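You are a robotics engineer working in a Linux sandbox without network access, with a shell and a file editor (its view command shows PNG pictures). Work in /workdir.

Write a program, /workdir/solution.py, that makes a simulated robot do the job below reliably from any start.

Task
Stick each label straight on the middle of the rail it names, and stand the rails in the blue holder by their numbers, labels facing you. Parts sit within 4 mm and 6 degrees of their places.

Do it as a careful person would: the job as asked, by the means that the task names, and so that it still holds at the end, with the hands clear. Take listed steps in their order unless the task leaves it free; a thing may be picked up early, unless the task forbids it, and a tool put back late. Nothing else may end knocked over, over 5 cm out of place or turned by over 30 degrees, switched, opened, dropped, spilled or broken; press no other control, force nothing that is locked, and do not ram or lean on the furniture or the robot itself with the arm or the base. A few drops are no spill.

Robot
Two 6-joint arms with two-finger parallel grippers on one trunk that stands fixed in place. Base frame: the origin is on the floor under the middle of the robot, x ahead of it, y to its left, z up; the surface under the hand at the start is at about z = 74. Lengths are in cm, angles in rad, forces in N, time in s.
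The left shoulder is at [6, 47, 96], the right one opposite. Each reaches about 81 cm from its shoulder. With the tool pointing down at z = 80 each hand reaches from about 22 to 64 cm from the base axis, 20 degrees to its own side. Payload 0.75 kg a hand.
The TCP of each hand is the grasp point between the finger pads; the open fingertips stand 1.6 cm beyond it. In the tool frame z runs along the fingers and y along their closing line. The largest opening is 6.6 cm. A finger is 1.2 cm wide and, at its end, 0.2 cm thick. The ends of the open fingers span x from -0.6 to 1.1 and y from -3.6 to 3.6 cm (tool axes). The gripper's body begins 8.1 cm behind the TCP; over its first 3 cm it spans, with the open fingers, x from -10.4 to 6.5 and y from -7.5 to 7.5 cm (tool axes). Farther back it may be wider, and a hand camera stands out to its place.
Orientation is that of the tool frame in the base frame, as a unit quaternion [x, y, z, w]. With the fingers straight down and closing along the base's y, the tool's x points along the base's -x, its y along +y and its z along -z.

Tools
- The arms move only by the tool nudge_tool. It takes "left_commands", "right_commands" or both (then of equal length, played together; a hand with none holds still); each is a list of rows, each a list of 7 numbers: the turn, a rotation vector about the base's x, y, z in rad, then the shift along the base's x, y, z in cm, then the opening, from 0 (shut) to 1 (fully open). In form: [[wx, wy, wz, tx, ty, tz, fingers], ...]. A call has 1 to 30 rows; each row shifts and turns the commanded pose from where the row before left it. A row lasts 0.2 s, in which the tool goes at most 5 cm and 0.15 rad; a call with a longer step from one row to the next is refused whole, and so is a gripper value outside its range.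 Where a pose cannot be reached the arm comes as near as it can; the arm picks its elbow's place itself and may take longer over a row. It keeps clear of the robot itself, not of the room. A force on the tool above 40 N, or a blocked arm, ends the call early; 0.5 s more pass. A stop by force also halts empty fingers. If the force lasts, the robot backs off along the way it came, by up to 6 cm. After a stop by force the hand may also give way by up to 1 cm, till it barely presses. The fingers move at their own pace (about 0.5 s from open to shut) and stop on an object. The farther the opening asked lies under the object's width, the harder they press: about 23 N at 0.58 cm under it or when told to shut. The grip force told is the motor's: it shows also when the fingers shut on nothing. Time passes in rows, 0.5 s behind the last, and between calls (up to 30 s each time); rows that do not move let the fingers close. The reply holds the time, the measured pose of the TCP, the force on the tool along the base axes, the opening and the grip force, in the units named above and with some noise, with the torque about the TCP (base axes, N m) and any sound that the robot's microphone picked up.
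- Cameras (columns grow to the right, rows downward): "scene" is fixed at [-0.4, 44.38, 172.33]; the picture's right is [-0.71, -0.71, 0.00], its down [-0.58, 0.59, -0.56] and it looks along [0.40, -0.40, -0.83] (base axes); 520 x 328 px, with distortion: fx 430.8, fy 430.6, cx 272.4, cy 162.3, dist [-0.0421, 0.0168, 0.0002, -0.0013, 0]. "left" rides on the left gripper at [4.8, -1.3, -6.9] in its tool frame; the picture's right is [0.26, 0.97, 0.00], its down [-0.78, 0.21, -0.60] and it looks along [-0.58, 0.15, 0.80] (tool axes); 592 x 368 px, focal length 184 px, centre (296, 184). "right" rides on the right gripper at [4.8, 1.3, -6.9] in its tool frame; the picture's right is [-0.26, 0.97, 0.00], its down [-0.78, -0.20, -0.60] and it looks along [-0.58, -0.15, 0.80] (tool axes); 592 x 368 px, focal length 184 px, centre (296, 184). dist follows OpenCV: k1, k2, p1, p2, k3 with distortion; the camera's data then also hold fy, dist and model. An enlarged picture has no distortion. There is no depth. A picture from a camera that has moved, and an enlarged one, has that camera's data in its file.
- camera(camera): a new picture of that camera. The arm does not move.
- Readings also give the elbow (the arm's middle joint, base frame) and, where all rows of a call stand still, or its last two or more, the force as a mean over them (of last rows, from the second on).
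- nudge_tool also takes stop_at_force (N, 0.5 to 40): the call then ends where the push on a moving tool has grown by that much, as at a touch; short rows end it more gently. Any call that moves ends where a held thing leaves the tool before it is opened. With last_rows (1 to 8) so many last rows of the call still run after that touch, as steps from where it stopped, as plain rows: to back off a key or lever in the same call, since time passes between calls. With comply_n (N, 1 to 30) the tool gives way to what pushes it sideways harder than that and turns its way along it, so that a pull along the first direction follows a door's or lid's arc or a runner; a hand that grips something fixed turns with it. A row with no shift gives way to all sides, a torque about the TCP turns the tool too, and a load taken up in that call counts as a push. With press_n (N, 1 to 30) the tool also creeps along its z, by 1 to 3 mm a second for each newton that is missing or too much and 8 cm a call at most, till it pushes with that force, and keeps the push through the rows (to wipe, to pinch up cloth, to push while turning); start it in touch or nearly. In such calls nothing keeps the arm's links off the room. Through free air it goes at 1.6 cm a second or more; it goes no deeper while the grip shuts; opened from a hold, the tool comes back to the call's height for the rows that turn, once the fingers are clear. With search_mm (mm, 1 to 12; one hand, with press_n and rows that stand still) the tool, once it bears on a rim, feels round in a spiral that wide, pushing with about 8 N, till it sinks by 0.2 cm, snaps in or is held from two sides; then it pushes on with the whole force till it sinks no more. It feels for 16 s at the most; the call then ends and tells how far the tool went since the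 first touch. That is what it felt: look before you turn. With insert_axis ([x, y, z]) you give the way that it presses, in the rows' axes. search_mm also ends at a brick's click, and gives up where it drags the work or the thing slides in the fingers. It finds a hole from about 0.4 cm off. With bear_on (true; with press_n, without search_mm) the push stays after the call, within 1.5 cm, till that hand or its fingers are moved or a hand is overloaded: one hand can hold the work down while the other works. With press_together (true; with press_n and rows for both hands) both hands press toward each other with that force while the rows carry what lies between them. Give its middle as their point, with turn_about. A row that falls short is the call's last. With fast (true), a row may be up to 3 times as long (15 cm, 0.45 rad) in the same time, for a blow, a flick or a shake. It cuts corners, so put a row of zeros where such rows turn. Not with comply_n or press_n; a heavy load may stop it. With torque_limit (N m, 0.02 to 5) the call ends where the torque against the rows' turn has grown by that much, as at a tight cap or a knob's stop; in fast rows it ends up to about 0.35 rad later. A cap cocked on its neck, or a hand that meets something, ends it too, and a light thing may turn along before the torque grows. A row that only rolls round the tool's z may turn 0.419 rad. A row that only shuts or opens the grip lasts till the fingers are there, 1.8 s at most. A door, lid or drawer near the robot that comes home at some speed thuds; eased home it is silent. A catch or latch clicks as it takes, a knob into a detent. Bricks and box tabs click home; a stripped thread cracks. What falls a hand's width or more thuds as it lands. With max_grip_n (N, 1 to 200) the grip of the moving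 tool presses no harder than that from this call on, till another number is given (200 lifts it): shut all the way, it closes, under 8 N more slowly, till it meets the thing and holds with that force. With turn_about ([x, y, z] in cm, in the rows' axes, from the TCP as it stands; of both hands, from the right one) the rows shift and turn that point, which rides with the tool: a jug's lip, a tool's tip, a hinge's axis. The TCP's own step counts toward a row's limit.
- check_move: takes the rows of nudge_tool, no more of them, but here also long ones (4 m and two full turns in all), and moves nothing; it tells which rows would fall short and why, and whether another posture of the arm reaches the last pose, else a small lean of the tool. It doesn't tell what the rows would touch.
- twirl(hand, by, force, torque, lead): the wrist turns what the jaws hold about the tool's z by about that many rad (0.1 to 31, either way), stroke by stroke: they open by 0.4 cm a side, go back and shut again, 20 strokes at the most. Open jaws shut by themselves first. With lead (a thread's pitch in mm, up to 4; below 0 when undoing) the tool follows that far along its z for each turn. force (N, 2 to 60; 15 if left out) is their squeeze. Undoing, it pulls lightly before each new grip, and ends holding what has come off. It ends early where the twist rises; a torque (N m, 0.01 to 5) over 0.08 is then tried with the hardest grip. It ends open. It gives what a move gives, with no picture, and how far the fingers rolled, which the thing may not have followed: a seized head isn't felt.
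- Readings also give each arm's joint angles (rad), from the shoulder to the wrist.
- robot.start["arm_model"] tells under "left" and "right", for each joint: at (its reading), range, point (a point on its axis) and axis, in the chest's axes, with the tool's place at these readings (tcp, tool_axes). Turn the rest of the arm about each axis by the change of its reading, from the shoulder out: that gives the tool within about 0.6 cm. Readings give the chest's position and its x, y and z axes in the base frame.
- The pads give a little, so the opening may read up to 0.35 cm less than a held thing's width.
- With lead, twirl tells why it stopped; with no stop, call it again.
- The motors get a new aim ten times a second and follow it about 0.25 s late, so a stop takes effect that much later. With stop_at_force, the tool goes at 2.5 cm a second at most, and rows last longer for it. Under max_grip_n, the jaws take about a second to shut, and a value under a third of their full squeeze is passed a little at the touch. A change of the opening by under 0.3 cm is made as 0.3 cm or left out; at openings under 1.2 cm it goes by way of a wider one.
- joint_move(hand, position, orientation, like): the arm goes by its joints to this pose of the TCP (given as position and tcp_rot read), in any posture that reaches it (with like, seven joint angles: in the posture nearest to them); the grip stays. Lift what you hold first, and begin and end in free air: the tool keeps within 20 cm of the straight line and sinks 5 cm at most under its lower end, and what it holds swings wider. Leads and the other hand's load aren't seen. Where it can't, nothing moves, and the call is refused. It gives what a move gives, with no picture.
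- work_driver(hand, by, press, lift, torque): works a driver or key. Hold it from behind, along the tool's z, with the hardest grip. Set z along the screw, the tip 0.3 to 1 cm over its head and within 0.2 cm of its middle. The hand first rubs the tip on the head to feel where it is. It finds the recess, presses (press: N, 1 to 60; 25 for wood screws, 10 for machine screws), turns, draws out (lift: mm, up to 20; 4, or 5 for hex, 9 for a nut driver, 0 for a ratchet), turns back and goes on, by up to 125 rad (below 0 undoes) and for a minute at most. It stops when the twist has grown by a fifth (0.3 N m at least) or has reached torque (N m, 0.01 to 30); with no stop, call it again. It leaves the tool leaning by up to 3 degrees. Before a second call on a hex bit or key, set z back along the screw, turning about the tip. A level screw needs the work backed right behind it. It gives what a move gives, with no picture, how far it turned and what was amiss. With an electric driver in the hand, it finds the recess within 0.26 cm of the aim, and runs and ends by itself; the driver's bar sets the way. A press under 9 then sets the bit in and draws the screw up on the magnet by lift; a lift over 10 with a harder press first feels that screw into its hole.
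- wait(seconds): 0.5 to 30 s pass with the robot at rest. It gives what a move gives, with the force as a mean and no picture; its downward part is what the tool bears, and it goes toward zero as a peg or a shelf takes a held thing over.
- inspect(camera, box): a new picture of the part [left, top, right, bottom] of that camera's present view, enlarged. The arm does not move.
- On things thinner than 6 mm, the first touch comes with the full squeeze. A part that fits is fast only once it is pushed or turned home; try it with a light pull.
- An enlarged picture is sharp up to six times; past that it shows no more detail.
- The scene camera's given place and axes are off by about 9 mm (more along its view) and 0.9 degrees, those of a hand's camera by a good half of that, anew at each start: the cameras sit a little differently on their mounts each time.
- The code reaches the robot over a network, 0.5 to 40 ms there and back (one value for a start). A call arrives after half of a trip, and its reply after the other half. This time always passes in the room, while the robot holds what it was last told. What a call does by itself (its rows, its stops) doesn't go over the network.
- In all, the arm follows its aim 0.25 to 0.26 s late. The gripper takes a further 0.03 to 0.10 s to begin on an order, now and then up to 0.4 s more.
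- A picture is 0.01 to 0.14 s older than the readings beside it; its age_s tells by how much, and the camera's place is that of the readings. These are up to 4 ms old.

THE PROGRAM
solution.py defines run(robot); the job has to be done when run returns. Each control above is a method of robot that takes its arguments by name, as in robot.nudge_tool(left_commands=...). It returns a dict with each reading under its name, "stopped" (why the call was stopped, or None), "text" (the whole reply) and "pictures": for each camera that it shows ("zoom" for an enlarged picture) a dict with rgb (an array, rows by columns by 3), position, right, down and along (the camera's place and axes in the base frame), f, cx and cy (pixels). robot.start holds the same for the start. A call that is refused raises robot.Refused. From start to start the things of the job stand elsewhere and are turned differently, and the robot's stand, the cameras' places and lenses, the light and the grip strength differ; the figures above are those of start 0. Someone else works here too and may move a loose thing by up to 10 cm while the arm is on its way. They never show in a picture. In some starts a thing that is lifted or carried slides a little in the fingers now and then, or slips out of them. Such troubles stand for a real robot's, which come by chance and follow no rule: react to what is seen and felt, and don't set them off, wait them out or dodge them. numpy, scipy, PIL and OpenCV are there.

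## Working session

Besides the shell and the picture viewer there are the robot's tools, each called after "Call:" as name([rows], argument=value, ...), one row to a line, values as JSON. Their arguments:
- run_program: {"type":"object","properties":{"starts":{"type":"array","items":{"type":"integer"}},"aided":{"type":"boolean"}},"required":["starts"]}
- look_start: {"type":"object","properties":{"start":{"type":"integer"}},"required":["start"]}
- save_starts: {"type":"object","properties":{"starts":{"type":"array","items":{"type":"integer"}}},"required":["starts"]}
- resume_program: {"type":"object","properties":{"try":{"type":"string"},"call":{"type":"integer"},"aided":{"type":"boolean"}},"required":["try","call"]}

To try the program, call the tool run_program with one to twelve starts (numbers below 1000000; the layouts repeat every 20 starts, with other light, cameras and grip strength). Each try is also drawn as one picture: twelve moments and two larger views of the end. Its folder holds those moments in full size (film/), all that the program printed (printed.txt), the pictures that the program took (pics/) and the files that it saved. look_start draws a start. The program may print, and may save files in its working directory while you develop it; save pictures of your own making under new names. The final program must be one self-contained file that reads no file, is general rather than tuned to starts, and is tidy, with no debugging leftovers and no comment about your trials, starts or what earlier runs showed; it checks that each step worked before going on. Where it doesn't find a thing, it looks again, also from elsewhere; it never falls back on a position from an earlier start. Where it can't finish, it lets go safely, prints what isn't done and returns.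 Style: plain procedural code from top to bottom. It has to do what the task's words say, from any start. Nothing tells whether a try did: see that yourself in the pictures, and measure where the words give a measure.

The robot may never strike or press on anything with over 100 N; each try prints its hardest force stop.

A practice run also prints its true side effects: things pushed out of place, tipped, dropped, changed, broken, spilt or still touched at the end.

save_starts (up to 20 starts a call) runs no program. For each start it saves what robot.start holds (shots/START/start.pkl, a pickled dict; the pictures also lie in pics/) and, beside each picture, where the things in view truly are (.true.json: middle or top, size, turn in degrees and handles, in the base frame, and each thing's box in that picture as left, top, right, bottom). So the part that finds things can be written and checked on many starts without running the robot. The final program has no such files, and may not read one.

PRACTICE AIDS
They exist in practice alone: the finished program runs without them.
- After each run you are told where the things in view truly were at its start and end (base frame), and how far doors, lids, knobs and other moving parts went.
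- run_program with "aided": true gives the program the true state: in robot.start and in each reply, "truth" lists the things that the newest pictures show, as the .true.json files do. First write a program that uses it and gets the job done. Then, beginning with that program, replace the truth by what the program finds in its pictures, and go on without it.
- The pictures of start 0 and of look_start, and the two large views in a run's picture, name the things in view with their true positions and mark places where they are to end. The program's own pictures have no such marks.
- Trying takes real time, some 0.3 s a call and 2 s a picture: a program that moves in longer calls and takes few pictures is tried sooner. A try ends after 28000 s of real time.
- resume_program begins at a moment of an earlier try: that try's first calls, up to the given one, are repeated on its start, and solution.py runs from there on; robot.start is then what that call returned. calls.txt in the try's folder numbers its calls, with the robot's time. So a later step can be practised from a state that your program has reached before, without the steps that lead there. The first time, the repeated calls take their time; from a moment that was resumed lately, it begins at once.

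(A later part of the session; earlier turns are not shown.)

```bash
cd /workdir && cat src/h_labels.py src/f_plan.py
```

```text
# ---------------------------------------------------------------- handling the labels

TOLERANCE = (0.4, 0.4, rad(6))      # of a label's place: across, along and in its turn
SLIDING_TILT = rad(7)               # a label that lies flatter than this has begun to stick
HOVERING_TILT = rad(11)
CREEP = 0.05                        # by which pinning draws a laid label back
MOST_PUSHED = 3.6                   # the dispenser is never moved farther than this
TILT_PER_CM = rad(20)               # how its tilt follows the height of the fingertips


def lead_label(T, rows, within=None, step=3.0):
    """Go through rows of a move with a label, which lies or is to lie at T."""
    for row in rows:
        for _ in range(3):
            if slide("right", at_label(T, *row), within=within, step=step, opening=row[0]):
                break
            if "left the tool" not in S["reading"]["stopped"]:      # what became of the label is seen later
                raise Trouble("the fingers met something at the label")
        trace(); rtrace()  # DEV


def label_frame(off):
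    """The frame of a label whose upper end is off its goal by x, y and a turn."""
    return shift(off[0], off[1] + 3) @ about_z(off[2]) @ shift(y=-3)


def errors(T):
    return np.array([T[0, 3], T[1, 3], yaw_of(T[:2, 0])])


def left_on_liner(view, name):
    """Where a label lies on the dispenser, on which it may have slid forward; None if it isn't there."""
    for ahead in (0, 2.5, 5):
        slot = S["on liner"][name] @ shift(y=ahead)
        off = match_print(view, name, place("dispenser") @ slot)
        if off is not None:
            return slot @ label_frame(off)
    return None


def push_dispenser(slot):
    """Move a dispenser that stands too near the arm's foot back a little, pushing low on its front where
    a label is gone; False if that can't be done."""
    planned, way = place("dispenser"), min(2.0, MOST_PUSHED - S["pushed"])
    free = [x for x in (label_slot(k)[0, 3] for k in range(4))
            if all(abs(T[0, 3] - x) > 2 for T in S["on liner"].values())]
    if not free or way < 0.5:
        return False
    x = min(free, key=lambda x: abs(x - slot[0, 3]))
    side = np.sign(slot[0, 3] - x)
    tools = [shift(x + 2.5 * side, -1.8) @ pointing(rad(90 - aside * side), rad(52), rad(roll * side)) @ shift(*-TIP)
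             for aside, roll in ((65, -90), (65, 0), (55, 0))]
    ways = [[shift(z=3) @ G, shift(z=-2.8) @ G, shift(0, 0.9 + way, -2.8) @ G] for G in tools]
    ways = [poses for poses in ways if passable("right", planned @ poses[:2], room(["dispenser"]), 0, 0)]
    if not ways:
        return False
    S["pushed"] += 0.5
    set_grip("right", FULL_GAP)
    travel("right", planned @ ways[0][0], 0.3)
    over, before, pushed = min(ways, key=lambda poses: shortfall("right", planned @ poses))
    say("push", [shortfall("right", planned @ poses) for poses in ways])  # DEV
    travel("right", planned @ over, 0.15)
    check_place("right", "dispenser", planned)
    set_grip("right", 0)
    T = place("dispenser")
    if creep("right", T @ before):
        creep("right", T @ pushed, slack=1.6)
    say("pushing", apply(inv(T) @ tool_pose("right"), TIP).round(2), S["reading"]["right_ft_force"]); look("right")  # DEV
    creep("right", T @ over, 0.7)
    set_grip("right", FULL_GAP)
    set_place("dispenser", T @ shift(y=0.7 * way), (0.7, 0.7, 0.08))
    if not sight(look("right"), "dispenser"):
        search("dispenser", ["right"])
    S["pushed"] += max(norm(difference(T, place("dispenser"))[:2]) - 0.5, 0)
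    say("pushed", difference(T, place("dispenser")).round(2))  # DEV
    return True


def go_to_label(name):
    """Bring the open fingers over the rail's label; returns the moves that take it."""
    arrived = False
    while True:
        (pitch, short), slot = plan_pick(name), S["on liner"][name]
        T = place("dispenser") @ slot
        cramped = (short > 0.3 or pitch > 75) and norm(T[:2, 3] - SHOULDER["right"][:2]) < 28
        if cramped and (arrived or pitch is None) and push_dispenser(slot):
            arrived = False
            continue
        if pitch is None or (arrived and short > 0.8):
            raise DeadEnd(f"can't get at the {name} label")
        way_in, peeling = picking(pitch, 0.1 * min(S["missed"].get(name, 0), 3))
        set_grip("right", way_in[0][0])
        travel("right", at_label(T, *way_in[0]))
        if arrived:
            return way_in, peeling
        arrived = True                                  # the robot's check of a move holds only from near by


def pick_label(name):
    """Get a fingertip under the label's free end, pinch it and peel it off the dispenser."""
    slot = S["on liner"].get(name)
    if slot is None or slot[1, 3] > OVERHANG - 0.6:
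        raise DeadEnd(f"the {name} label doesn't stand out from the dispenser")
    take_turn("right")
    way_in, peeling = go_to_label(name)
    say("pick", name, way_in[0][1])  # DEV
    check_place("right", "dispenser", place("dispenser"))
    lead_label(place("dispenser") @ slot, way_in[1:2], 0.15)
    check_place("right", "dispenser", place("dispenser"))
    T = place("dispenser") @ slot
    lead_label(T, in_steps(way_in[1:3]))
    DEV["trace"] = [name, T]; trace()  # DEV
    lead_label(T, way_in[3:], step=0.4)
    set_grip("right", 0)
    say("pinch", gap("right"), S["reading"]["right_grip_force"], S["reading"]["right_ft_force"])  # DEV
    trace(); say("trace", *DEV.pop("trace")[3:])  # DEV
    if not slide("right", *[at_label(T, *row) for row in peeling], within=None):
        lead_label(T, peeling[1:])
    view = look("right")
    depth_truth(name)  # DEV
    sight(view, "dispenser")
    left = left_on_liner(view, name)
    if left is not None:
        untouched = left[1, 3] - slot[1, 3] < 0.25
        S["on liner"][name], S["missed"][name] = left, untouched * (S["missed"].get(name, 0) + 1)
        raise Trouble(f"the {name} label stayed on the dispenser")
    del S["on liner"][name]
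    S["label in hand"] = name


def sight_label(name, tilts=(0,)):
    """Measure a rail and the label on it; returns the label's frame on the rail's face and how
    steeply it rises behind its upper end, or None twice."""
    view = look("right")
    bare = dict(view, hidden=view["hidden"].copy())
    cover(bare, bare["hidden"], apply(inv(camera_pose(view)) @ place(name) @ ON_FACE, corners((2.3, 3.5, 0))))
    sight(bare, name)
    off = match_print(view, name, place(name) @ ON_FACE, tilts)
    view["marks"] = bare.get("marks", [])  # DEV
    say("tip", apply(inv(place(name) @ ON_FACE) @ tool_pose("right"), TIP - (0, gap("right") / 2, 0)).round(2), rail_error(name))  # DEV
    return (None, None) if off is None else (label_frame(off), off[3])


def aim_by(name, seen, row):
    """The frame in which a row brings the held label from where it is seen to the rail's middle."""
    x, y, yaw = errors(inv(place(name) @ ON_FACE @ seen) @ tool_pose("right") @ inv(at_label(np.eye(4), *row)))
    return shift(x, y) @ about_z(yaw)


def present_row(T):
    """The row of a move with a label at T in which the right hand now stands."""
    G = inv(T) @ tool_pose("right")
    opening = S["grip"]["right"] * FULL_GAP
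    return opening, np.degrees(np.arctan2(-G[2, 2], G[1, 2])), *apply(G, TIP - (0, opening / 2, 0))[1:]


def lead_on(name, aim, *rows):
    T = place(name) @ ON_FACE @ aim
    lead_label(T, in_steps([present_row(T), *rows]))


def lay_label(name, allowed):
    """Lower the held label step by step.  While only its far edge touches it still slides, and is steered to
    the rail's middle, within the allowed share of the tolerance.  Returns the frame that the moves refer to."""
    aim, lower, sighted = shift(y=0.5), 3.3, False
    for attempt in range(20):
        lead_on(name, aim, laying(lower))
        seen, tilt = sight_label(name, (0.05, 0.25, 0.45, 0.65, 0.85))
        z = present_row(place(name) @ ON_FACE)[3]
        if seen is None or (tilt < SLIDING_TILT and z > 2.7):
            lower = z - 0.3
        else:
            seen, sighted = shift(y=-CREEP) @ seen, True
            if tilt < SLIDING_TILT:
                break
            aim = aim_by(name, seen, laying(z))
            ready = tilt < HOVERING_TILT + rad(2) and norm(errors(seen) / TOLERANCE) < allowed / 2 + attempt / 80
            lower = z - min((tilt - (rad(3) if ready else HOVERING_TILT)) / TILT_PER_CM, 0.5)
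        if z < 1.3:
            break
    if not sighted:
        S["label in hand"] = None
        raise DeadEnd(f"the {name} label is not in the fingers")
    return aim


def sits_true(name, allowed):
    """False if the label is seen to lie farther off than the allowed share of the tolerance."""
    seen, _ = sight_label(name, (0, 0.15))
    DEV["before"] = (place(name), None if seen is None else errors(seen))  # DEV
    return seen is None or max(abs(errors(seen) / TOLERANCE)) < allowed


def release_label(name, aim):
    """Let the label's end sink with the finger that it sticks to, and roll the hand till the other finger pins
    the label.  Then the first one can be drawn off the glue without taking label and rail along."""
    DEV["rt"] = [name, place(name) @ ON_FACE]; rtrace()  # DEV
    rows = pinning(aim)
    set_grip("right", rows[0][0])
    rtrace()  # DEV
    lead_on(name, aim, *rows)
    back = tool_pose("right")[:3, 1] * (rows[-1][0] - FULL_GAP) / 2
    press("right", with_opening("right", [[0, 0, 0, *back, 0]], FULL_GAP))
    rtrace("P"); say("rt", *DEV.pop("rt")[3:])  # DEV
    slide("right", shift(z=3) @ tool_pose("right"), within=None)


def stick_label(name):
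    """Lay the held label on the middle of its rail and let go of it."""
    planned = place(name)
    take_turn("right")
    set_grip("right", 0)
    travel("right", at_label(planned @ ON_FACE, *OVER_RAIL[0]))
    check_place("right", name, planned)
    lead_label(place(name) @ ON_FACE, OVER_RAIL[1:2], 0.15)
    check_place("right", name, place(name))
    lead_label(place(name) @ ON_FACE, OVER_RAIL[2:])
    for allowed in (0.55, 0.6, 0.65, 0.7, 0.8, 0.9, np.inf):
        aim = lay_label(name, min(allowed, 1))
        say("aim", errors(aim).round(2))  # DEV
        if sits_true(name, allowed):
            lead_on(name, aim, laid(aim))
            if sits_true(name, allowed + 0.05):
                break
        say("peel")  # DEV
        lead_on(name, aim, PEELING_UP)
    S["label in hand"], S["on rail"][name] = None, ON_FACE
    release_label(name, aim)
    set_place(name, place(name) @ shift(y=0.5), (1, 1, 0.05))


def press_label(name):
    """Dab the label down all over, and measure where it sits."""
    take_turn("right")
    set_grip("right", FULL_GAP)
    travel("right", at_label(place(name) @ ON_FACE, FULL_GAP, 90, -FULL_GAP / 2, 5), 1.0)
    if not sight(look("right"), name):
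        S["lost"].add(name)
        raise Trouble(f"the {name} rail is not where it was")
    seen, _ = sight_label(name)  # DEV
    say("RELEASE", name, difference(DEV["before"][0], place(name))[:2].round(1), DEV["before"][1] is not None and DEV["before"][1].round(2), seen is not None and errors(seen).round(2), label_height(name))  # DEV
    T = place(name) @ ON_FACE
    lead_label(T, [(1.2, 90, -0.6, 2)])
    for opening, x in ((1.2, 0), (2.8, 0), (4.8, 1.1), (4.8, -1.1)):
        lead_label(T @ shift(x), [(opening, 90, -opening / 2, z) for z in (1.2, 0.7, 0.3)])
        press("right")
        say("at", apply(inv(T) @ tool_pose("right"), TIP).round(2))  # DEV
        slide("right", shift(z=1.6) @ tool_pose("right"), within=None)
        say("up", apply(inv(T) @ tool_pose("right"), TIP).round(2))  # DEV
    S["pressed"].add(name)
    for pitch, z in ((90, 4), (75, 5), (60, 4)):
        lead_label(T, [(FULL_GAP, pitch, -FULL_GAP / 2, z)])
        seen, _ = sight_label(name)
        if seen is not None:
            S["on rail"][name] = ON_FACE @ seen
            say("LABEL", name, errors(seen).round(2))  # DEV
            if (abs(errors(seen)) < TOLERANCE).all():
                S["true"].add(name)
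                break
    label_truth(name)  # DEV


# ---------------------------------------------------------------- planning

UP = shift(z=5)
ENOUGH = 0.5        # the least clearance of a planned move that the cameras guide
TIPPING = range(0, 91, 10)      # degrees by which a rail is raised
CLEAR_OF_TABLE = 7              # at this one it hangs free, still leaning back so that it can't fall on its label

FREE_END = 2.0                  # the part of a label that is bent up to pinch it
HOLD = 0.6                      # how far it then reaches in between the fingers

# Moves with a label.  Each row: opening, pitch in degrees, and the y and z of the fingertip on its glue side.
OVER_RAIL = [(0, 60, -4, 9), (0, 50, 0.3, 5.4), (0, 50, 0.1, 4)]
PEELING_UP = (0, 50, -0.7, 3.4)


def laying(z):
    """The row that keeps the held label's far edge at its place while the fingertips sink to z."""
    return 0, 50, 0.022 * z ** 3 - 2.1, z


def laid(aim):
    """The row in which all but the held end of a label lies flat.  One that has to be aimed farther forward is
    held deeper, and so has to come lower."""
    return laying(np.clip(1.35 - aim[1, 3], 0.7, 1.15))


def pinning(aim):
    """The rows in which one finger leaves a laid label and the other comes down on it.  The first is drawn back
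    less from a label that is held deep, which would come along."""
    less = np.clip(2 * aim[1, 3] - 0.7, 0, 0.6)
    return [(1.25, 50, -2.75, 0.2), (2.8, 85, less - 4.0, 0.3), (4.4, 98, less - 4.3, 0.7)]


def at_label(T, opening, pitch, y, z):
    """The tool at a label whose frame is T, with the fingers closing across the paper."""
    return T @ shift(0, y, z) @ pointing(np.pi / 2, rad(pitch), np.pi / 2) @ shift(*((0, opening / 2, 0) - TIP))


def in_steps(rows):
    """The move from the first row through the others, in steps so small that the arm keeps to it."""
    steps = []
    for a, b in zip(rows, rows[1:]):
        count = int(max(np.abs(np.subtract(b, a)) / (0.41, 6.1, 0.31, 0.31))) + 1
        steps += [(0.4 * round(opening / 0.4), *rest) for opening, *rest in np.linspace(a, b, count + 1)[1:]]
    return steps


def picking(pitch, bolder=0):
    """The way down behind a label's free end, under it and up till the end leans on the pad; the way in which
    the other finger closes in while that one stays, so that the label can't spring away; and the way off the
    liner.  The finger meets the end while it rises: pushed lengthwise, the label would slide."""
    c, s, wide = np.cos(rad(pitch)), np.sin(rad(pitch)), max(0.08 * (pitch - 35), 2.0)
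    deep = min(0.56 / (c / s + 0.2), wide * c - 0.13)

    def under(bend):
        return FREE_END * (1 - np.cos(rad(bend))) - 3 + HOLD * c + bolder, FREE_END * np.sin(rad(bend)) - HOLD * s

    raised = under(max(pitch - 30, 25))
    way_in = [(-3.5, 4.5), (-3.5, 0.5 - deep), (max(deep * c / s - 3.2, -2.92) + bolder, -deep), under(20), raised]
    way_out = [(-1.1, 2.4), (-0.5, 3.5), (0.3, 5), (0, 9)]
    return ([(wide, pitch, *point) for point in way_in] + [(g, pitch, *raised) for g in np.arange(wide - 0.4, 0.7, -0.4)],
            [(0, pitch, *point) for point in way_out])


def plan_pick(name):
    """The best pitch for taking the rail's label, and by how much the arm falls short there."""
    T, obstacles, short = place("dispenser") @ S["on liner"][name], room(), {}
    for least, pitch in product((0.1, -0.7, -1.5), (55, 60, 65, 50, 70, 45, 75, 80)):
        way_in, peeling = ([at_label(T, *row) for row in part] for part in picking(pitch))
        if (pitch not in short and passable("right", way_in, obstacles, picking(pitch)[0][0][0], least)
                and passable("right", peeling, obstacles, 0, least)):
            short[pitch] = shortfall("right", [shift(x=-0.3) @ G for G in way_in])
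            if short[pitch] == 0:
                break
    say("short", short)  # DEV
    return min(short.items(), key=lambda item: item[1], default=(None, np.inf))


def can_label(name, T):
    poses = [at_label(T @ ON_FACE, *row) for row in (OVER_RAIL[1], laying(1.3), (0, 50, -3.5, 1), (0, 100, -2.6, 1.2))]
    return passable("right", poses, room([name]), 2.0, ENOUGH, step=4)


def grasp_pose(along, pitch):
    """The tool in a rail's frame, across its width and leaning toward its lower end."""
    return shift(0, along, 0.45 * abs(np.cos(rad(pitch))) - 0.55) @ pointing(-np.pi / 2, rad(pitch)) @ shift(*-TIP)


def tipped(name, T, twist, trail, angle, fallen=False):
    """A rail that is tipped up from T over its lower end, while it turns by twist and is lifted; or where it
    would come to lie if it fell from there.  With trail, that end trails along the table toward the hand."""
    hinge = shift(0, -RAIL_LENGTH[name] / 2, -RAIL_THICKNESS / 2)
    foot = (T @ hinge @ shift(y=trail * RAIL_LENGTH[name] * (1 - np.cos(rad(angle))))
            @ about_z(twist * (angle / 90) ** (1 + trail)))
    if fallen:
        return foot @ inv(hinge)
    return shift(z=0.25 * min(angle / 20, 1) + max(angle - 50, 0) / 10) @ foot @ about_x(rad(angle)) @ inv(hinge)


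def raising(name, T, twist, trail):
    return [tipped(name, T, twist, trail, angle) for angle in TIPPING]


def space_round(name, T, obstacles):
    """The room that a rail lying at T has beside and above it, and to the table's rim."""
    balls = np.vstack([rail_balls(name, T), rail_balls(name, UP @ T)])
    return min(room_around(balls, obstacles).min(), on_map("to rim", balls).min() - 1)


def over_pocket(name, height):
    """An upright rail with its lower end this high over the holder's top."""
    return shift(z=HOLDER_HEIGHT - POCKET_FLOOR + height) @ standing(name)


def way_to_holder(name, upright):
    """From upright on the table to over the pocket, coming in from the front."""
    over = over_pocket(name, 2.0)
    return [shift(z=over[2, 3] - upright[2, 3]) @ upright, over @ shift(z=4), over]


def end_grasps(name):
    """The hands and grasps with which the rail can be put in its pocket."""
    found, obstacles = [], room([name])
    for hand, pitch in product(("right", "left"), (65, 55, 75, 85)):
        G = grasp_pose(RAIL_LENGTH[name] / 2 - 2.6, pitch)
        seated = standing(name) @ G
        if passable(hand, [over_pocket(name, 2.0) @ G, seated, seated @ shift(z=-4)], obstacles, 6.2, 0.1):
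            found.append((hand, G))
    return found


def plan_standing(name, T, grasps, space):
    """Hand, grasp, twist and trail that take a rail lying at T to its pocket; None if there are none.
    As it leaves the table it leans over a place with so much space round it."""
    obstacles, total = room([name]), wrap(value("holder")[2] - yaw_of(T[:2, 0]))
    for hand, G in grasps:
        if not passable(hand, [UP @ T @ G, T @ G], obstacles, FULL_GAP, ENOUGH):
            continue
        load = rail_balls(name, inv(G))
        for trail, twist in product((0, 0.5, 1), (total, total / 2, 0)):
            if space_round(name, tipped(name, T, twist, trail, TIPPING[CLEAR_OF_TABLE], fallen=True), obstacles) < space:
                continue
            poses = raising(name, T, twist, trail)
            if passable(hand, [R @ G for R in poses + way_to_holder(name, poses[-1])], obstacles, RAIL_WIDTH, 0.4, load, 4):
                return hand, G, twist, trail
    return None


CARRY_GRASPS = [about_z(half_turn) @ grasp_pose(along, pitch)
                for along, pitch in sorted(product((0, 2.5, -2.5, 4, -4), (90, 75, 105, 60, 120)),
                                           key=lambda g: g[0] ** 2 + abs(g[1] - 90) / 3) for half_turn in (0, np.pi)]


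def lifting(name, T, hand, G, obstacles, least):
    """Poses in which a hand lifts a rail from T, drawing it out first if need be; None if it can't."""
    if not passable(hand, [UP @ T @ G, T @ G], obstacles, FULL_GAP, least, step=5):
        return None
    least = min(0.2, room_around(rail_balls(name, T), obstacles).min() - 0.15)
    for out in (0, 2.5, -2.5, 5, -5, 10, -10):
        poses = [UP @ T] if out == 0 else [T @ shift(z=0.6), T @ shift(0, out, 0.6), UP @ T @ shift(y=out)]
        if passable(hand, [R @ G for R in [T] + poses], obstacles, RAIL_WIDTH, least, rail_balls(name, inv(G))):
            return poses
    return None


def empty_hands():
    return ("left",) if S["label in hand"] else HANDS


def ways_to_lift(name, T):
    """All the hands and grasps that lift a rail from T, the roomy ones first."""
    obstacles, found = room([name]), {}
    for least, k, hand in product((0.85, 0.2), range(len(CARRY_GRASPS)), empty_hands()):
        if (hand, k) not in found and (poses := lifting(name, T, hand, CARRY_GRASPS[k], obstacles, least)):
            found[hand, k] = poses
    return [(hand, CARRY_GRASPS[k], poses) for (hand, k), poses in found.items()]


def free_places(name):
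    """Places on the table not tried yet with room round the rail, the roomy ones before the holder first."""
    obstacles, found, handy = room([name]), [], place("holder") @ shift(y=-15)
    for x, y, yaw in product(range(22, 60, 2), range(-54, 40, 3), rad(range(0, 180, 15))):
        T = shift(x, y, value("table")[0] + RAIL_THICKNESS / 2) @ about_z(yaw)
        space = space_round(name, T, obstacles)
        if space > 1.2 and (name, x, y) not in S["tried"]:
            found.append((norm(T[:2, 3] - handy[:2, 3]) / 7 - min(space, 3.5), T))
    return [T @ about_z(half_turn) for _, T in sorted(found, key=lambda f: f[0]) for half_turn in (0, np.pi)]


def directions(name, T):
    """The frames that a rail at T may be given: a bare rail has no top end yet."""
    return [T] if name in S["on rail"] else [T, T @ about_z(np.pi)]


def plan_carry(name, suits, tries=None):
    """Hand, grasp, lift and goal of the next carry that brings a rail to a place that suits, of which
    only so many are tried; None if there is none."""
    obstacles, places, goals = room([name]), free_places(name), []
    ways = ways_to_lift(name, place(name))
    nudge = shift(0.6, 0.6) @ about_z(0.05)

    def way_to(goal, ways):
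        return next(((hand, G, poses, T) for hand, G, poses in ways for T in directions(name, goal)
                     if passable(hand, [UP @ T @ G, T @ G], obstacles, FULL_GAP, 0.85, step=5)), None)

    for T in places[:tries] if ways else ():
        if all(suits(T @ N) for N in (np.eye(4), nudge, inv(nudge))):
            goals.append(T)
            if plan := way_to(T, ways):
                return plan
            if len(goals) == 25:
                break
    halfway = (plan for T in places if (plan := way_to(T, ways)))
    for plan in islice(halfway, 0, 600 if goals else 0, 7):
        onward = ways_to_lift(name, plan[3])
        if any(way_to(goal, onward) for goal in goals):
            return plan
    return None


def plan_shove(name):
    """Hand, tool pose and shift, both in the rail's frame, of a push with shut fingers after which a rail
    that lies in a tight spot can be lifted in more ways; None if there is none."""
    T, obstacles, everything = place(name), room([name]), room()
    wanted = len(ways_to_lift(name, T)) + 3
    for length, direction in product((2.5, 5, 8), np.array([(1, 0, 0), (-1, 0, 0), (0, 1, 0), (0, -1, 0)])):
        way = shift(*length * direction)
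        if space_round(name, T @ way, obstacles) < 0 or len(ways_to_lift(name, T @ way)) < wanted:
            continue
        for (apart, least), pitch, heading, roll, hand in product(((1.4, 0.5), (0.8, 0.1)), (90, 70, 55, 42),
                                                                  range(0, 360, 30), range(0, 360, 90), empty_hands()):
            G = shift(*-direction * (shape(name)[0][1] + apart)) @ pointing(*rad((heading, pitch, roll))) @ shift(*-TIP)
            if (passable(hand, [UP @ T @ G, T @ G], everything, 0, least)
                    and passable(hand, [T @ G, T @ way @ G, UP @ T @ way @ G], obstacles, 0, least)):
                return hand, G, way
    return None
```

```bash
cd /workdir && cat src/a_base.py src/i_job.py src/dev.py
```

```text
"""Label the four rails and stand them in the blue holder.

Lengths are in cm and poses are 4 x 4 matrices in the base frame.  The arms' readings are off by
some degrees, so one Kalman filter learns each arm's joint offsets and camera mount together with
the places of the things, from the edges that the hand cameras see.
"""
import re
from itertools import cycle, islice, permutations, product

import cv2
import numpy as np

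S = {}          # the robot, its last readings and all that has been learnt so far
HANDS = ("left", "right")


class Trouble(Exception):
    """A step did not work."""


class DeadEnd(Trouble):
    """A step can't be taken as things stand."""


# ---------------------------------------------------------------- geometry

inv = np.linalg.inv
norm = np.linalg.norm
rad = np.radians


def unit(v):
    return np.array(v, float) / norm(v)


def wrap(angle):
    return (angle + np.pi) % (2 * np.pi) - np.pi


def turn(vector):
    return cv2.Rodrigues(np.array(vector, float))[0]


def turn_vector(R):
    v = np.array([R[2, 1] - R[1, 2], R[0, 2] - R[2, 0], R[1, 0] - R[0, 1]]) / 2
    sine, cosine = norm(v), (np.trace(R) - 1) / 2
    if cosine < -0.99:
        return cv2.Rodrigues(R)[0].ravel()
    return v * (np.arctan2(sine, cosine) / sine if sine > 1e-9 else 1)


def frame(R=np.eye(3), p=(0, 0, 0)):
    T = np.eye(4)
    T[:3, :3], T[:3, 3] = R, p
    return T


def shift(x=0, y=0, z=0):
    return frame(p=(x, y, z))


def about_x(a):
    c, s = np.cos(a), np.sin(a)
    return np.array([[1, 0, 0, 0], [0, c, -s, 0], [0, s, c, 0], [0, 0, 0, 1.0]])


def about_y(a):
    c, s = np.cos(a), np.sin(a)
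    return np.array([[c, 0, s, 0], [0, 1, 0, 0], [-s, 0, c, 0], [0, 0, 0, 1.0]])


def about_z(a):
    c, s = np.cos(a), np.sin(a)
    return np.array([[c, -s, 0, 0], [s, c, 0, 0], [0, 0, 1, 0], [0, 0, 0, 1.0]])


def apply(T, points):
    return np.asarray(points, float) @ T[:3, :3].T + T[:3, 3]


def small_move(d):
    return frame(turn(d[3:]), d[:3])


def difference(A, B):
    """The shift and turn, in the axes of A, that lead from A to B."""
    D = inv(A) @ B
    return np.r_[D[:3, 3], turn_vector(D[:3, :3])]


def between(A, B, share):
    return A @ small_move(difference(A, B) * share)


def pointing(heading, pitch, roll=0):
    """Fingers along a heading, pitched below the level; at roll 0 the camera is underneath."""
    return about_z(heading) @ about_y(np.pi / 2 + pitch) @ about_z(roll)


def yaw_of(v):
    return np.arctan2(v[1], v[0])


# ---------------------------------------------------------------- the arms

SHOULDER = {"left": np.array([6.0, 47.0, 96.0]), "right": np.array([6.0, -47.0, 96.0])}
UPPER_ARM, ELBOW_BEND, FOREARM, HAND = 30.585, 0.19595, 30.0, 19.97
JOINT_RANGE = np.array([[-3.05, -1.81, 0.04, -3.05, -1.83, -3.05], [3.05, 1.22, 3.1, 3.05, 2.19, 3.05]])
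FRICTION_LAG = np.array([0.0025, 0.012, 0.0065, 0.004, 0.005, 0.003])
FULL_GAP = 6.6
TIP = np.array([0.36, 0.0, 1.5])       # middle of the shut fingertips in the tool frame


def forward(hand, q):
    a, b = q[1] + ELBOW_BEND, q[1] + q[2]
    wrist = shift(UPPER_ARM * np.sin(a) + FOREARM * np.sin(b), 0, UPPER_ARM * np.cos(a) + FOREARM * np.cos(b))
    return (shift(*SHOULDER[hand]) @ about_z(q[0]) @ wrist @ about_y(b) @ about_z(q[3])
            @ about_y(q[4]) @ about_z(q[5]) @ shift(z=HAND))


def inverse(hand, T):
    """Joint angles with the elbow up and the wrist bent down; None where the arm is too short.
    It is never quite stretched, or the elbow might snap through."""
    wrist = T[:3, 3] - HAND * T[:3, 2] - SHOULDER[hand]
    if not 2 < norm(wrist) < UPPER_ARM + FOREARM + 1:
        return None
    waist, lean, d = yaw_of(wrist), np.arccos(unit(wrist)[2]), min(norm(wrist), UPPER_ARM + FOREARM - 1.1)
    a = lean - np.arccos((UPPER_ARM ** 2 + d * d - FOREARM ** 2) / (2 * UPPER_ARM * d))
    b = lean + np.arccos((FOREARM ** 2 + d * d - UPPER_ARM ** 2) / (2 * FOREARM * d))
    M = (about_z(waist) @ about_y(b)).T[:3, :3] @ T[:3, :3]
    return np.array([waist, a - ELBOW_BEND, b - a + ELBOW_BEND, np.arctan2(M[1, 2], M[0, 2]),
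                     np.arccos(np.clip(M[2, 2], -1, 1)), np.arctan2(M[2, 1], -M[2, 0])])


def joints(hand):
    q = np.array(S["reading"][hand + "_joint angles"])[[0, 1, 3, 4, 5, 6]]
    return q * [-1, 1, 1, -1, 1, -1] if hand == "left" else q


def gap(hand):
    return S["reading"][hand + "_finger_gap"]


def joint_errors(hand, q, x=None):
    """True minus read joint angles: fixed offsets, and a sag that grows with the reach."""
    e = value(hand, x)
    a, b = np.sin(q[1] + ELBOW_BEND), np.sin(q[1] + q[2])
    return e[:6] + [0, e[6] * (a + b - 1.2), e[7] * (b - 0.9), 0, 0, 0]


def tool_pose(hand):
    q = joints(hand)
    return forward(hand, q + joint_errors(hand, q))


def joints_for(hand, T):
    """What the joints have to read for the tool to be truly at T; None if out of reach."""
    q = inverse(hand, T)
    if q is None:
        return None
    q = q - joint_errors(hand, q)
    return q if (q > JOINT_RANGE[0]).all() and (q < JOINT_RANGE[1]).all() else None


# ---------------------------------------------------------------- the filter

def add_unknown(name, mean, spread):
    """Enter an unknown in the filter, or forget what was known of it."""
    if name not in S["index"]:
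        n = len(S["x"])
        S["index"][name] = slice(n, n + len(mean))
        S["x"], S["P"] = np.pad(S["x"], (0, len(mean))), np.pad(S["P"], (0, len(mean)))
    i = S["index"][name]
    S["x"][i] = mean
    S["P"][i, :] = S["P"][:, i] = 0
    S["P"][i, i] = np.diag(np.square(spread))


def value(name, x=None):
    return (S["x"] if x is None else x)[S["index"][name]]


def sensitivity(pose_of, names, x):
    """The pose that the state x stands for, and how it changes with the named unknowns."""
    T, H = pose_of(x), np.zeros((6, len(x)))
    for name in names:
        for k in range(S["index"][name].start, S["index"][name].stop):
            nudged = x.copy()
            nudged[k] += 1e-4
            H[:, k] = difference(T, pose_of(nudged)) / 1e-4
    return T, H


def learn(pose_of, names, seen, noise):
    """An iterated Kalman update from a seen pose; one too far from the expected is left out."""
    x = S["x"]
    for _ in range(3):
        expected, H = sensitivity(pose_of, names, x)
        residual = difference(expected, seen) + H @ (x - S["x"])
        weight = inv(H @ S["P"] @ H.T + noise)
        gain = S["P"] @ H.T @ weight
        x = S["x"] + gain @ residual
    if not residual @ weight @ residual < 45:
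        return False
    P = S["P"] - gain @ H @ S["P"]
    S["x"], S["P"] = x, (P + P.T) / 2
    return True


# ---------------------------------------------------------------- moving

def play(hand, rows, **options):
    for k in range(0, len(rows), 30):
        part = [[float(v) for v in row] for row in rows[k:k + 30]]
        S["reading"] = S["robot"].nudge_tool(**{hand + "_commands": part}, **options)
        if S["reading"]["stopped"]:
            stop_note(hand)  # DEV
            return False
    return True


def rows_through(hand, path):
    poses = [forward(hand, q) for q in path]
    return np.array([np.r_[turn_vector(B[:3, :3] @ A[:3, :3].T), B[:3, 3] - A[:3, 3], S["grip"][hand]]
                     for A, B in zip(poses, poses[1:])])


def shortfall(hand, poses):
    """By how much the robot would fall short of the poses in order to keep clear of itself."""
    path = [joints_for(hand, T) for T in poses]
    if any(q is None for q in path):
        return np.inf
    rows = rows_through(hand, [*np.linspace(joints(hand), path[0], 9), *path[1:]])
    text = S["robot"].check_move(**{hand + "_commands": rows.tolist()})["text"]
    return max((float(cm) for row, cm in re.findall(r"row (\d+): [^;]*; short by ([\d.]+)", text) if int(row) >= 8),
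               default=0)


def rows_along(hand, path, step=4.5):
    """Rows that follow a path of joint angles."""
    rows = []
    for q0, q1 in zip(path, path[1:]):
        for n in range(1, 200):
            part = rows_through(hand, np.linspace(q0, q1, n + 1))
            if (norm(part[:, :3], axis=1).max() < 0.14 and norm(part[:, 3:6], axis=1).max() < step
                    and np.abs(q1 - q0).max() / n < 0.2):
                break
        rows += list(part)
    return rows


def with_opening(hand, rows, opening):
    """The same move, with the fingers going to a new opening on the way."""
    change = opening / FULL_GAP - S["grip"][hand]
    stages = max(1, int(abs(change) * FULL_GAP / 0.4))
    parts = -(-stages // len(rows))
    rows = np.repeat(np.array(rows) / parts, parts, axis=0)
    rows[:, 6] = S["grip"][hand] + change * np.ceil(np.arange(1, len(rows) + 1) * stages / len(rows)) / stages
    rows[:, 6], S["grip"][hand] = np.clip(rows[:, 6], 0, 1), opening / FULL_GAP
    return rows


def follow(hand, path, step=4.5, opening=None):
    """Lead the joints along a path; each one's command runs ahead by what friction holds back.
    What they fall short beyond that is made up for in the next move."""
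    commands, last = [joints(hand) + S["lead"][hand]], joints(hand)
    for q in path:
        moves = np.abs(q - last) > 0.0016
        lead = 0.85 * FRICTION_LAG * np.sign(q - last) * moves
        last = np.where(moves, q, last)
        commands.append(last + lead)
    rows = rows_along(hand, commands, step)
    done = play(hand, rows if opening is None else with_opening(hand, rows, opening))
    S["lead"][hand] = np.clip(commands[-1] - joints(hand), -FRICTION_LAG, FRICTION_LAG) if done else np.zeros(6)
    return done


def settle(hand, q, within=0.1, tries=8):
    """Each move ends a little off by chance: try again till the tool is near enough."""
    for k in range(tries):
        d = difference(forward(hand, joints(hand)), forward(hand, q))
        if norm(d[:3]) < within * (1 + k / tries) and norm(d[3:]) < 0.01 + within / 15:
            break
        if k > 1 and norm(d[:3]) > within + 1:
            raise Trouble(f"the {hand} arm is held back")
        follow(hand, [q])


def line(hand, poses, step=3.0):
    """Joint path on which the tool goes straight from pose to pose; None if it can't."""
    path = []
    for A, B in zip(poses, poses[1:]):
        d = difference(A, B)
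        n = int(max(norm(d[:3]) / step, norm(d[3:]) / 0.12)) + 1
        path += [joints_for(hand, between(A, B, k / n)) for k in range(1, n + 1)]
    if any(q is None for q in path) or (len(path) > 1 and np.abs(np.diff(path, axis=0)).max() > 1):
        return None
    return path


def slide(hand, *poses, step=3.0, within=0.1, **options):
    """Go in straight lines through the poses, and settle on the last unless within is None."""
    path = line(hand, [tool_pose(hand), *poses], step)
    if path is None:
        raise Trouble(f"the {hand} arm can't reach")
    done = follow(hand, path, **options)
    if done and within:
        settle(hand, path[-1], within)
    return done


def creep(hand, goal, step=0.35, slack=0.8):
    """Go straight to a pose in small steps, which the arm keeps to best; False if the tool is held back."""
    start = tool_pose(hand)
    count = int(norm(difference(start, goal)[:3]) / step) + 1
    for k in range(1, count + 1):
        T = between(start, goal, k / count)
        if not slide(hand, T, within=None) or norm(difference(tool_pose(hand), T)[:3]) > slack:
            return False
    return True


def press(hand, rows=()):
    """Bear down, and keep that up through the rows."""
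    play(hand, [[0] * 6 + [S["grip"][hand]]] * 6 + list(rows), press_n=4, insert_axis=[0, 0, -1])
    show("dab", hand)  # DEV


def set_grip(hand, opening):
    S["grip"][hand] = opening / FULL_GAP
    play(hand, [[0] * 6 + [S["grip"][hand]]])


# ---------------------------------------------------------------- the job

def advance(name):
    """Take the next step with a rail: bring it to a place that suits, label it, or stand it."""
    if S["where"].get(name) in HANDS:
        return put_back(S["where"][name], name)
    for thing in (name, "holder"):
        if thing not in S["where"] or thing in S["lost"]:
            search(thing, ["right", "left"])
            return S["lost"].discard(thing)
    grasps = end_grasps(name)

    def stands_freely(T):
        return plan_standing(name, T, grasps, 0.3)

    def stands(T):
        return plan_standing(name, T, grasps, -np.inf)

    def labels(T):
        return can_label(name, T)

    def suits_both(T):
        return labels(T) and stands_freely(T)

    if name in S["pressed"]:
        needs = [(stands_freely, None), (stands, None)]
    else:
        needs = [(labels, None)] if name in S["on rail"] else [(suits_both, 800), (labels, None)]
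    for suits, tries in needs:
        T = next((T for T in directions(name, place(name)) if not leans(name) and suits(T)), None)
        if T is None:
            if plan := plan_carry(name, suits, tries):
                say("carry", name, plan[0], plan[3][:2, 3].round(0))  # DEV
                return carry(name, *plan)
        elif name in S["pressed"]:
            say("raise", name, suits(T)[0], np.round(suits(T)[2:], 1))  # DEV
            return stand(name, *suits(T))
        elif name in S["on rail"]:
            return press_label(name)
        else:
            value(name)[2] = yaw_of(T[:2, 0])
            if S["label in hand"] != name:
                pick_label(name)
            stick_label(name)
            return press_label(name)
    if plan := plan_shove(name):
        say("shove", name, plan[0], plan[2][:2, 3])  # DEV
        return shove(name, *plan)
    raise DeadEnd(f"no way to handle the {name} rail where it lies")


def recover():
    """After a setback: note a rail that has left the working hand, and get that hand up and free."""
    hand = S["working"]
    for name in held_by(hand):
        set_grip(hand, 0)
        if grips(hand, name):
            return
    empty = not (hand == "right" and S["label in hand"])
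    if empty and gap(hand) > 1:
        set_grip(hand, min(gap(hand) + 1, FULL_GAP))
    path = line(hand, [tool_pose(hand), shift(z=3) @ tool_pose(hand)])
    if path:
        follow(hand, path)
    if empty:
        set_grip(hand, FULL_GAP)


def work():
    """Do the rails one by one, the short ones first, so that no finger works beside a taller one."""
    setbacks = dict.fromkeys(RAIL_LENGTH, 0)
    for _ in range(80):
        todo = [name for name in RAIL_LENGTH if S["where"].get(name) != "holder" or name in S["lost"]]
        todo = held_by(S["working"]) or [name for name in todo if S["label in hand"] in (name, None)]
        name = min(todo, key=lambda n: setbacks[n] // 3, default=None)
        if name is None or setbacks[name] >= 12:
            return
        try:
            advance(name)
        except (Trouble, S["robot"].Refused) as trouble:
            if DEV.get("m", 0) > 10: return  # DEV
            say("SETBACK", trouble); mishap(name)  # DEV
            setbacks[name] += 3 if isinstance(trouble, DeadEnd) else 1
            recover()


def finish():
    """Set down what a hand may still hold, and take both hands out of the way."""
    for hand in sorted(HANDS, key=lambda h: h != S["working"]):
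        if held_by(hand):
            play(hand, [[0, 0, 0, 0, 0, -1, 0]] * 30, stop_at_force=15)
            set_grip(hand, FULL_GAP)
            grips(hand, held_by(hand)[0])
            recover()
        park(hand)


def run(robot):
    begin(robot)
    for steps in ((survey, study_labels, work), (finish,)):
        try:
            for step in steps:
                step()
        except (Trouble, robot.Refused) as trouble:
            print("Stopped:", trouble)
    for name in RAIL_LENGTH:
        if name not in S["on rail"]:
            print(f"Not done: the {name} rail has no label.")
        elif name not in S["true"]:
            print(f"Not done: the label was not seen true on the middle of the {name} rail.")
        if S["where"].get(name) != "holder" or name in S["lost"]:
            print(f"Not done: the {name} rail is not in the holder.")


# ---- development helpers
import pickle
np.set_printoptions(precision=3,suppress=True,linewidth=170)
VIEWS={}; NOTES=[]; DEV=dict(n=0,tag='',save=True)
def log_view(v):
    DEV['n']+=1; v['name']=n=f"{DEV['n']:03d}{DEV['tag']}"; v['x']=S['x'].copy(); v['index']=dict(S['index']); VIEWS[n]=v
    if DEV['n']>30:
        for k in list(VIEWS)[:-3]: VIEWS[k].pop('light',0); VIEWS[k].pop('kinds',0)
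def note(v,model,fit,names,ok):
    what=[n for n in names if n not in HANDS and 'camera' not in n and n!='table'] or ['fingers']
    NOTES.append(f"{v.get('name')} {'+'.join(what)} {'ok' if ok else 'NO'} {fit['count']} {fit['share']:.2f}")
    v.setdefault('marks',[]).append((pixels(v,apply(fit['pose'],model[:,:3])),fit['good'],fit['seen'],ok))
def drawn(v):
    im=v['rgb'][...,::-1].copy()
    for uv,good,seen,ok in v.get('marks',[]):
        for j,u in enumerate(uv):
            col=((0,255,0) if ok else (0,255,255)) if good[j] else (0,0,255) if seen[j] else (255,0,0)
            if np.abs(u).max()<3000: cv2.circle(im,tuple(int(x) for x in u*16),10,col,-1,cv2.LINE_AA,4)
    return im
def proj(pic,P):
    d=np.atleast_2d(P)-pic['position']; z=d@pic['along']
    return np.stack([pic['f']*(d@pic['right'])/z+pic['cx'],pic['f']*(d@pic['down'])/z+pic['cy']],-1)
def zoom_scene(n,P,half=28):
    u,v=proj(DEV.get('scene') or S['robot'].start['pictures']['scene'],P)[0]; r=S['robot'].inspect(camera='scene',box=[int(b) for b in [max(0,u-half*1.58),max(0,v-half),min(520,u+half*1.58),min(328,v+half)]])
    cv2.imwrite(n+'.png',r['pictures']['zoom']['rgb'][...,::-1]); return r
def truth(name,r=None):
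    for t in (r or S['robot'].wait(seconds=.5)).get('truth',[]):
        if t['name']==name: return t
def dump():
    pickle.dump({k:v for k,v in S.items() if k not in('robot','views')},open('state.pkl','wb'))
    pickle.dump({n:{k:a for k,a in v.items() if k not in('light','kinds','marks')} for n,v in VIEWS.items()},open('views.pkl','wb'))
    for n,v in VIEWS.items(): cv2.imwrite(n+'.jpg',drawn(v),[cv2.IMWRITE_JPEG_QUALITY,92])
    open('notes.txt','w').write('\n'.join(NOTES)+'\n')
def say(*a): print(f"[{S['reading']['time']:.0f}s #{DEV['n']}]",*a,file=open('log.txt','a'))
def show(n,h='right'):
    r=S['reading']; say(n,tool_pose(h)[:3,3].round(2),r[h+'_ft_force'],'gap',r[h+'_finger_gap'],r[h+'_grip_force'],r['stopped'] or '',{k:v for k,v in r.items() if 'sound' in k or 'short' in k or 'heard' in k} or '')
def tell(name):
    t=truth(name); say('  truth',name,t and (t['centre'],t['yaw'],t['tilt'],t['foot_top_z']))
def both(n,h='right'):
    if not DEV.get('zoom'): return
    r=S['robot'].inspect(camera=h,box=[196,90,376,202]); k=DEV['z']=DEV.get('z',0)+1
    cv2.imwrite(f'z{k:02d}.png',r['pictures']['zoom']['rgb'][...,::-1]); zoom_scene(f'z{k:02d}s',apply(tool_pose(h),TIP),20); say('zoom',k,n)
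def label_truth(name):
    r=S['robot'].wait(seconds=.5); t=truth(name+' rail label',r); b=truth(name+' rail',r)
    if t and b:
        B=shift(*b['centre'])@about_z(rad(b['yaw'])); say('   TRUE label on rail',apply(inv(B),t['centre']).round(2),t['yaw']-b['yaw'],t['tilt'],t['foot_top_z'],'rail',b['centre'],b['yaw'])
def restore(robot,path):
    S.clear(); S.update(pickle.load(open(f'/workdir/runs/{path}/state.pkl','rb'))); S['robot']=robot; S['reading']=robot.wait(seconds=.5)
    DEV['scene']=robot.camera(camera='scene')['pictures']['scene']
def rail_error(name):
    r=S['robot'].wait(seconds=.5); b=truth(name+' rail',r); t=truth(name+' rail label',r)
    if not (b and t): return ''
    B=inv(place(name)); return 'rail true-est',apply(B,b['centre'])[:2].round(2).tolist(),b['centre'][:2],'label',(apply(B,t['centre'])-apply(B,b['centre'])).round(2).tolist()
def mishap(name):
    say('  reading',S['reading']['stopped'],[S['reading'][h+'_finger_gap'] for h in HANDS])
    DEV['m']=DEV.get('m',0)+1; r=S['robot'].inspect(camera='scene',box=[100,60,480,300]); cv2.imwrite(f"m{DEV['m']}.png",r['pictures']['zoom']['rgb'][...,::-1]); say('  truth',truth(name+' rail',r) and [truth(name+' rail',r)[k] for k in('centre','yaw','tilt')])
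def depth_truth(name):
    t=truth(name+' rail label')
    if t: say('depth',(3-(apply(inv(tool_pose('right')),t['centre'])-TIP)[2]).round(2),(apply(inv(tool_pose('right')),t['centre'])-TIP)[:2].round(2))
def restore_at(robot,path,k,table,labelled):
    restore(robot,path); v=pickle.load(open(f'/workdir/runs/{path}/views.pkl','rb'))[f'{k:03d}']; S['x'][:len(v['x'])]=v['x']
    for n in table: S['where'][n]='table'
    S['on rail']={n:ON_FACE for n in labelled}; S['lost']=set(); S['working']='right'
    for h in HANDS: S['grip'][h]=gap(h)/FULL_GAP; S['lead'][h]=np.zeros(6)
def end_truth(name,T):
    t=[a for a in S['reading'].get('truth',[]) if a['name']==name+' rail label']; tip=apply(inv(T)@tool_pose('right'),TIP-(0,gap('right')/2,0))
    say('rise',tip[1:].round(2))
    if t: t=t[0]; say('lifted',t['tilt'],(t['foot_top_z'][1]-81.55-tip[2]).round(2),apply(inv(T),t['centre'])[1].round(1))
def trace():
    if 'trace' not in DEV: return
    tr=DEV['trace']; name,T=tr[:2]; t=[a for a in S['reading'].get('truth',[]) if a['name']==name+' rail label']
    tip=apply(inv(T)@tool_pose('right'),TIP-(0,gap('right')/2,0))
    if len(tr)==2: tr.append(t and apply(inv(T),t[0]['centre'])[1])
    tr.append(f"{100*(tip[1]+3):.0f},{100*tip[2]:.0f}"+(f"|{10*(apply(inv(T),t[0]['centre'])[1]-tr[2]):.0f},{10*(t[0]['foot_top_z'][1]-81.6):.0f},{t[0]['tilt']:.0f}" if t else ''))
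def stop_note(hand):
    import traceback
    say('STOP',S['reading']['stopped'][11:85].replace('the force on the tool passed its limit at ',''),tool_pose(hand)[:3,3].round(1),gap(hand),'<'.join(f.name for f in traceback.extract_stack()[-3:-9:-1]))
def label_height(name):
    t=truth(name+' rail label'); return round(t['foot_top_z'][1]-75.8,1) if t else -1
def rtrace(tag=''):
    if 'rt' not in DEV: return
    tr=DEV['rt']; name,T=tr[:2]; get=lambda n:next((a for a in S['reading'].get('truth',[]) if a['name']==n),None)
    t,b=get(name+' rail label'),get(name+' rail')
    if not(t and b): return
    tip=apply(inv(T)@tool_pose('right'),TIP-(0,gap('right')/2,0)); fr=apply(inv(T)@tool_pose('right'),TIP+(0,gap('right')/2,0))
    L,B=apply(inv(T),t['centre']),apply(inv(T),b['centre'])
    if len(tr)==2: tr.append(B[1])
    r=B[1]-tr[2]
    tr.append(f"{tag}{10*(tip[1]-r):.0f},{10*tip[2]:.0f}"+(f"^{10*(fr[1]-r):.0f},{10*fr[2]:.0f}" if fr[2]<.6 else '')+f"|r{10*r:.0f} {10*(L-B)[1]:.0f},h{10*(t['foot_top_z'][1]-75.8):.0f},t{t['tilt']:.0f};")
```

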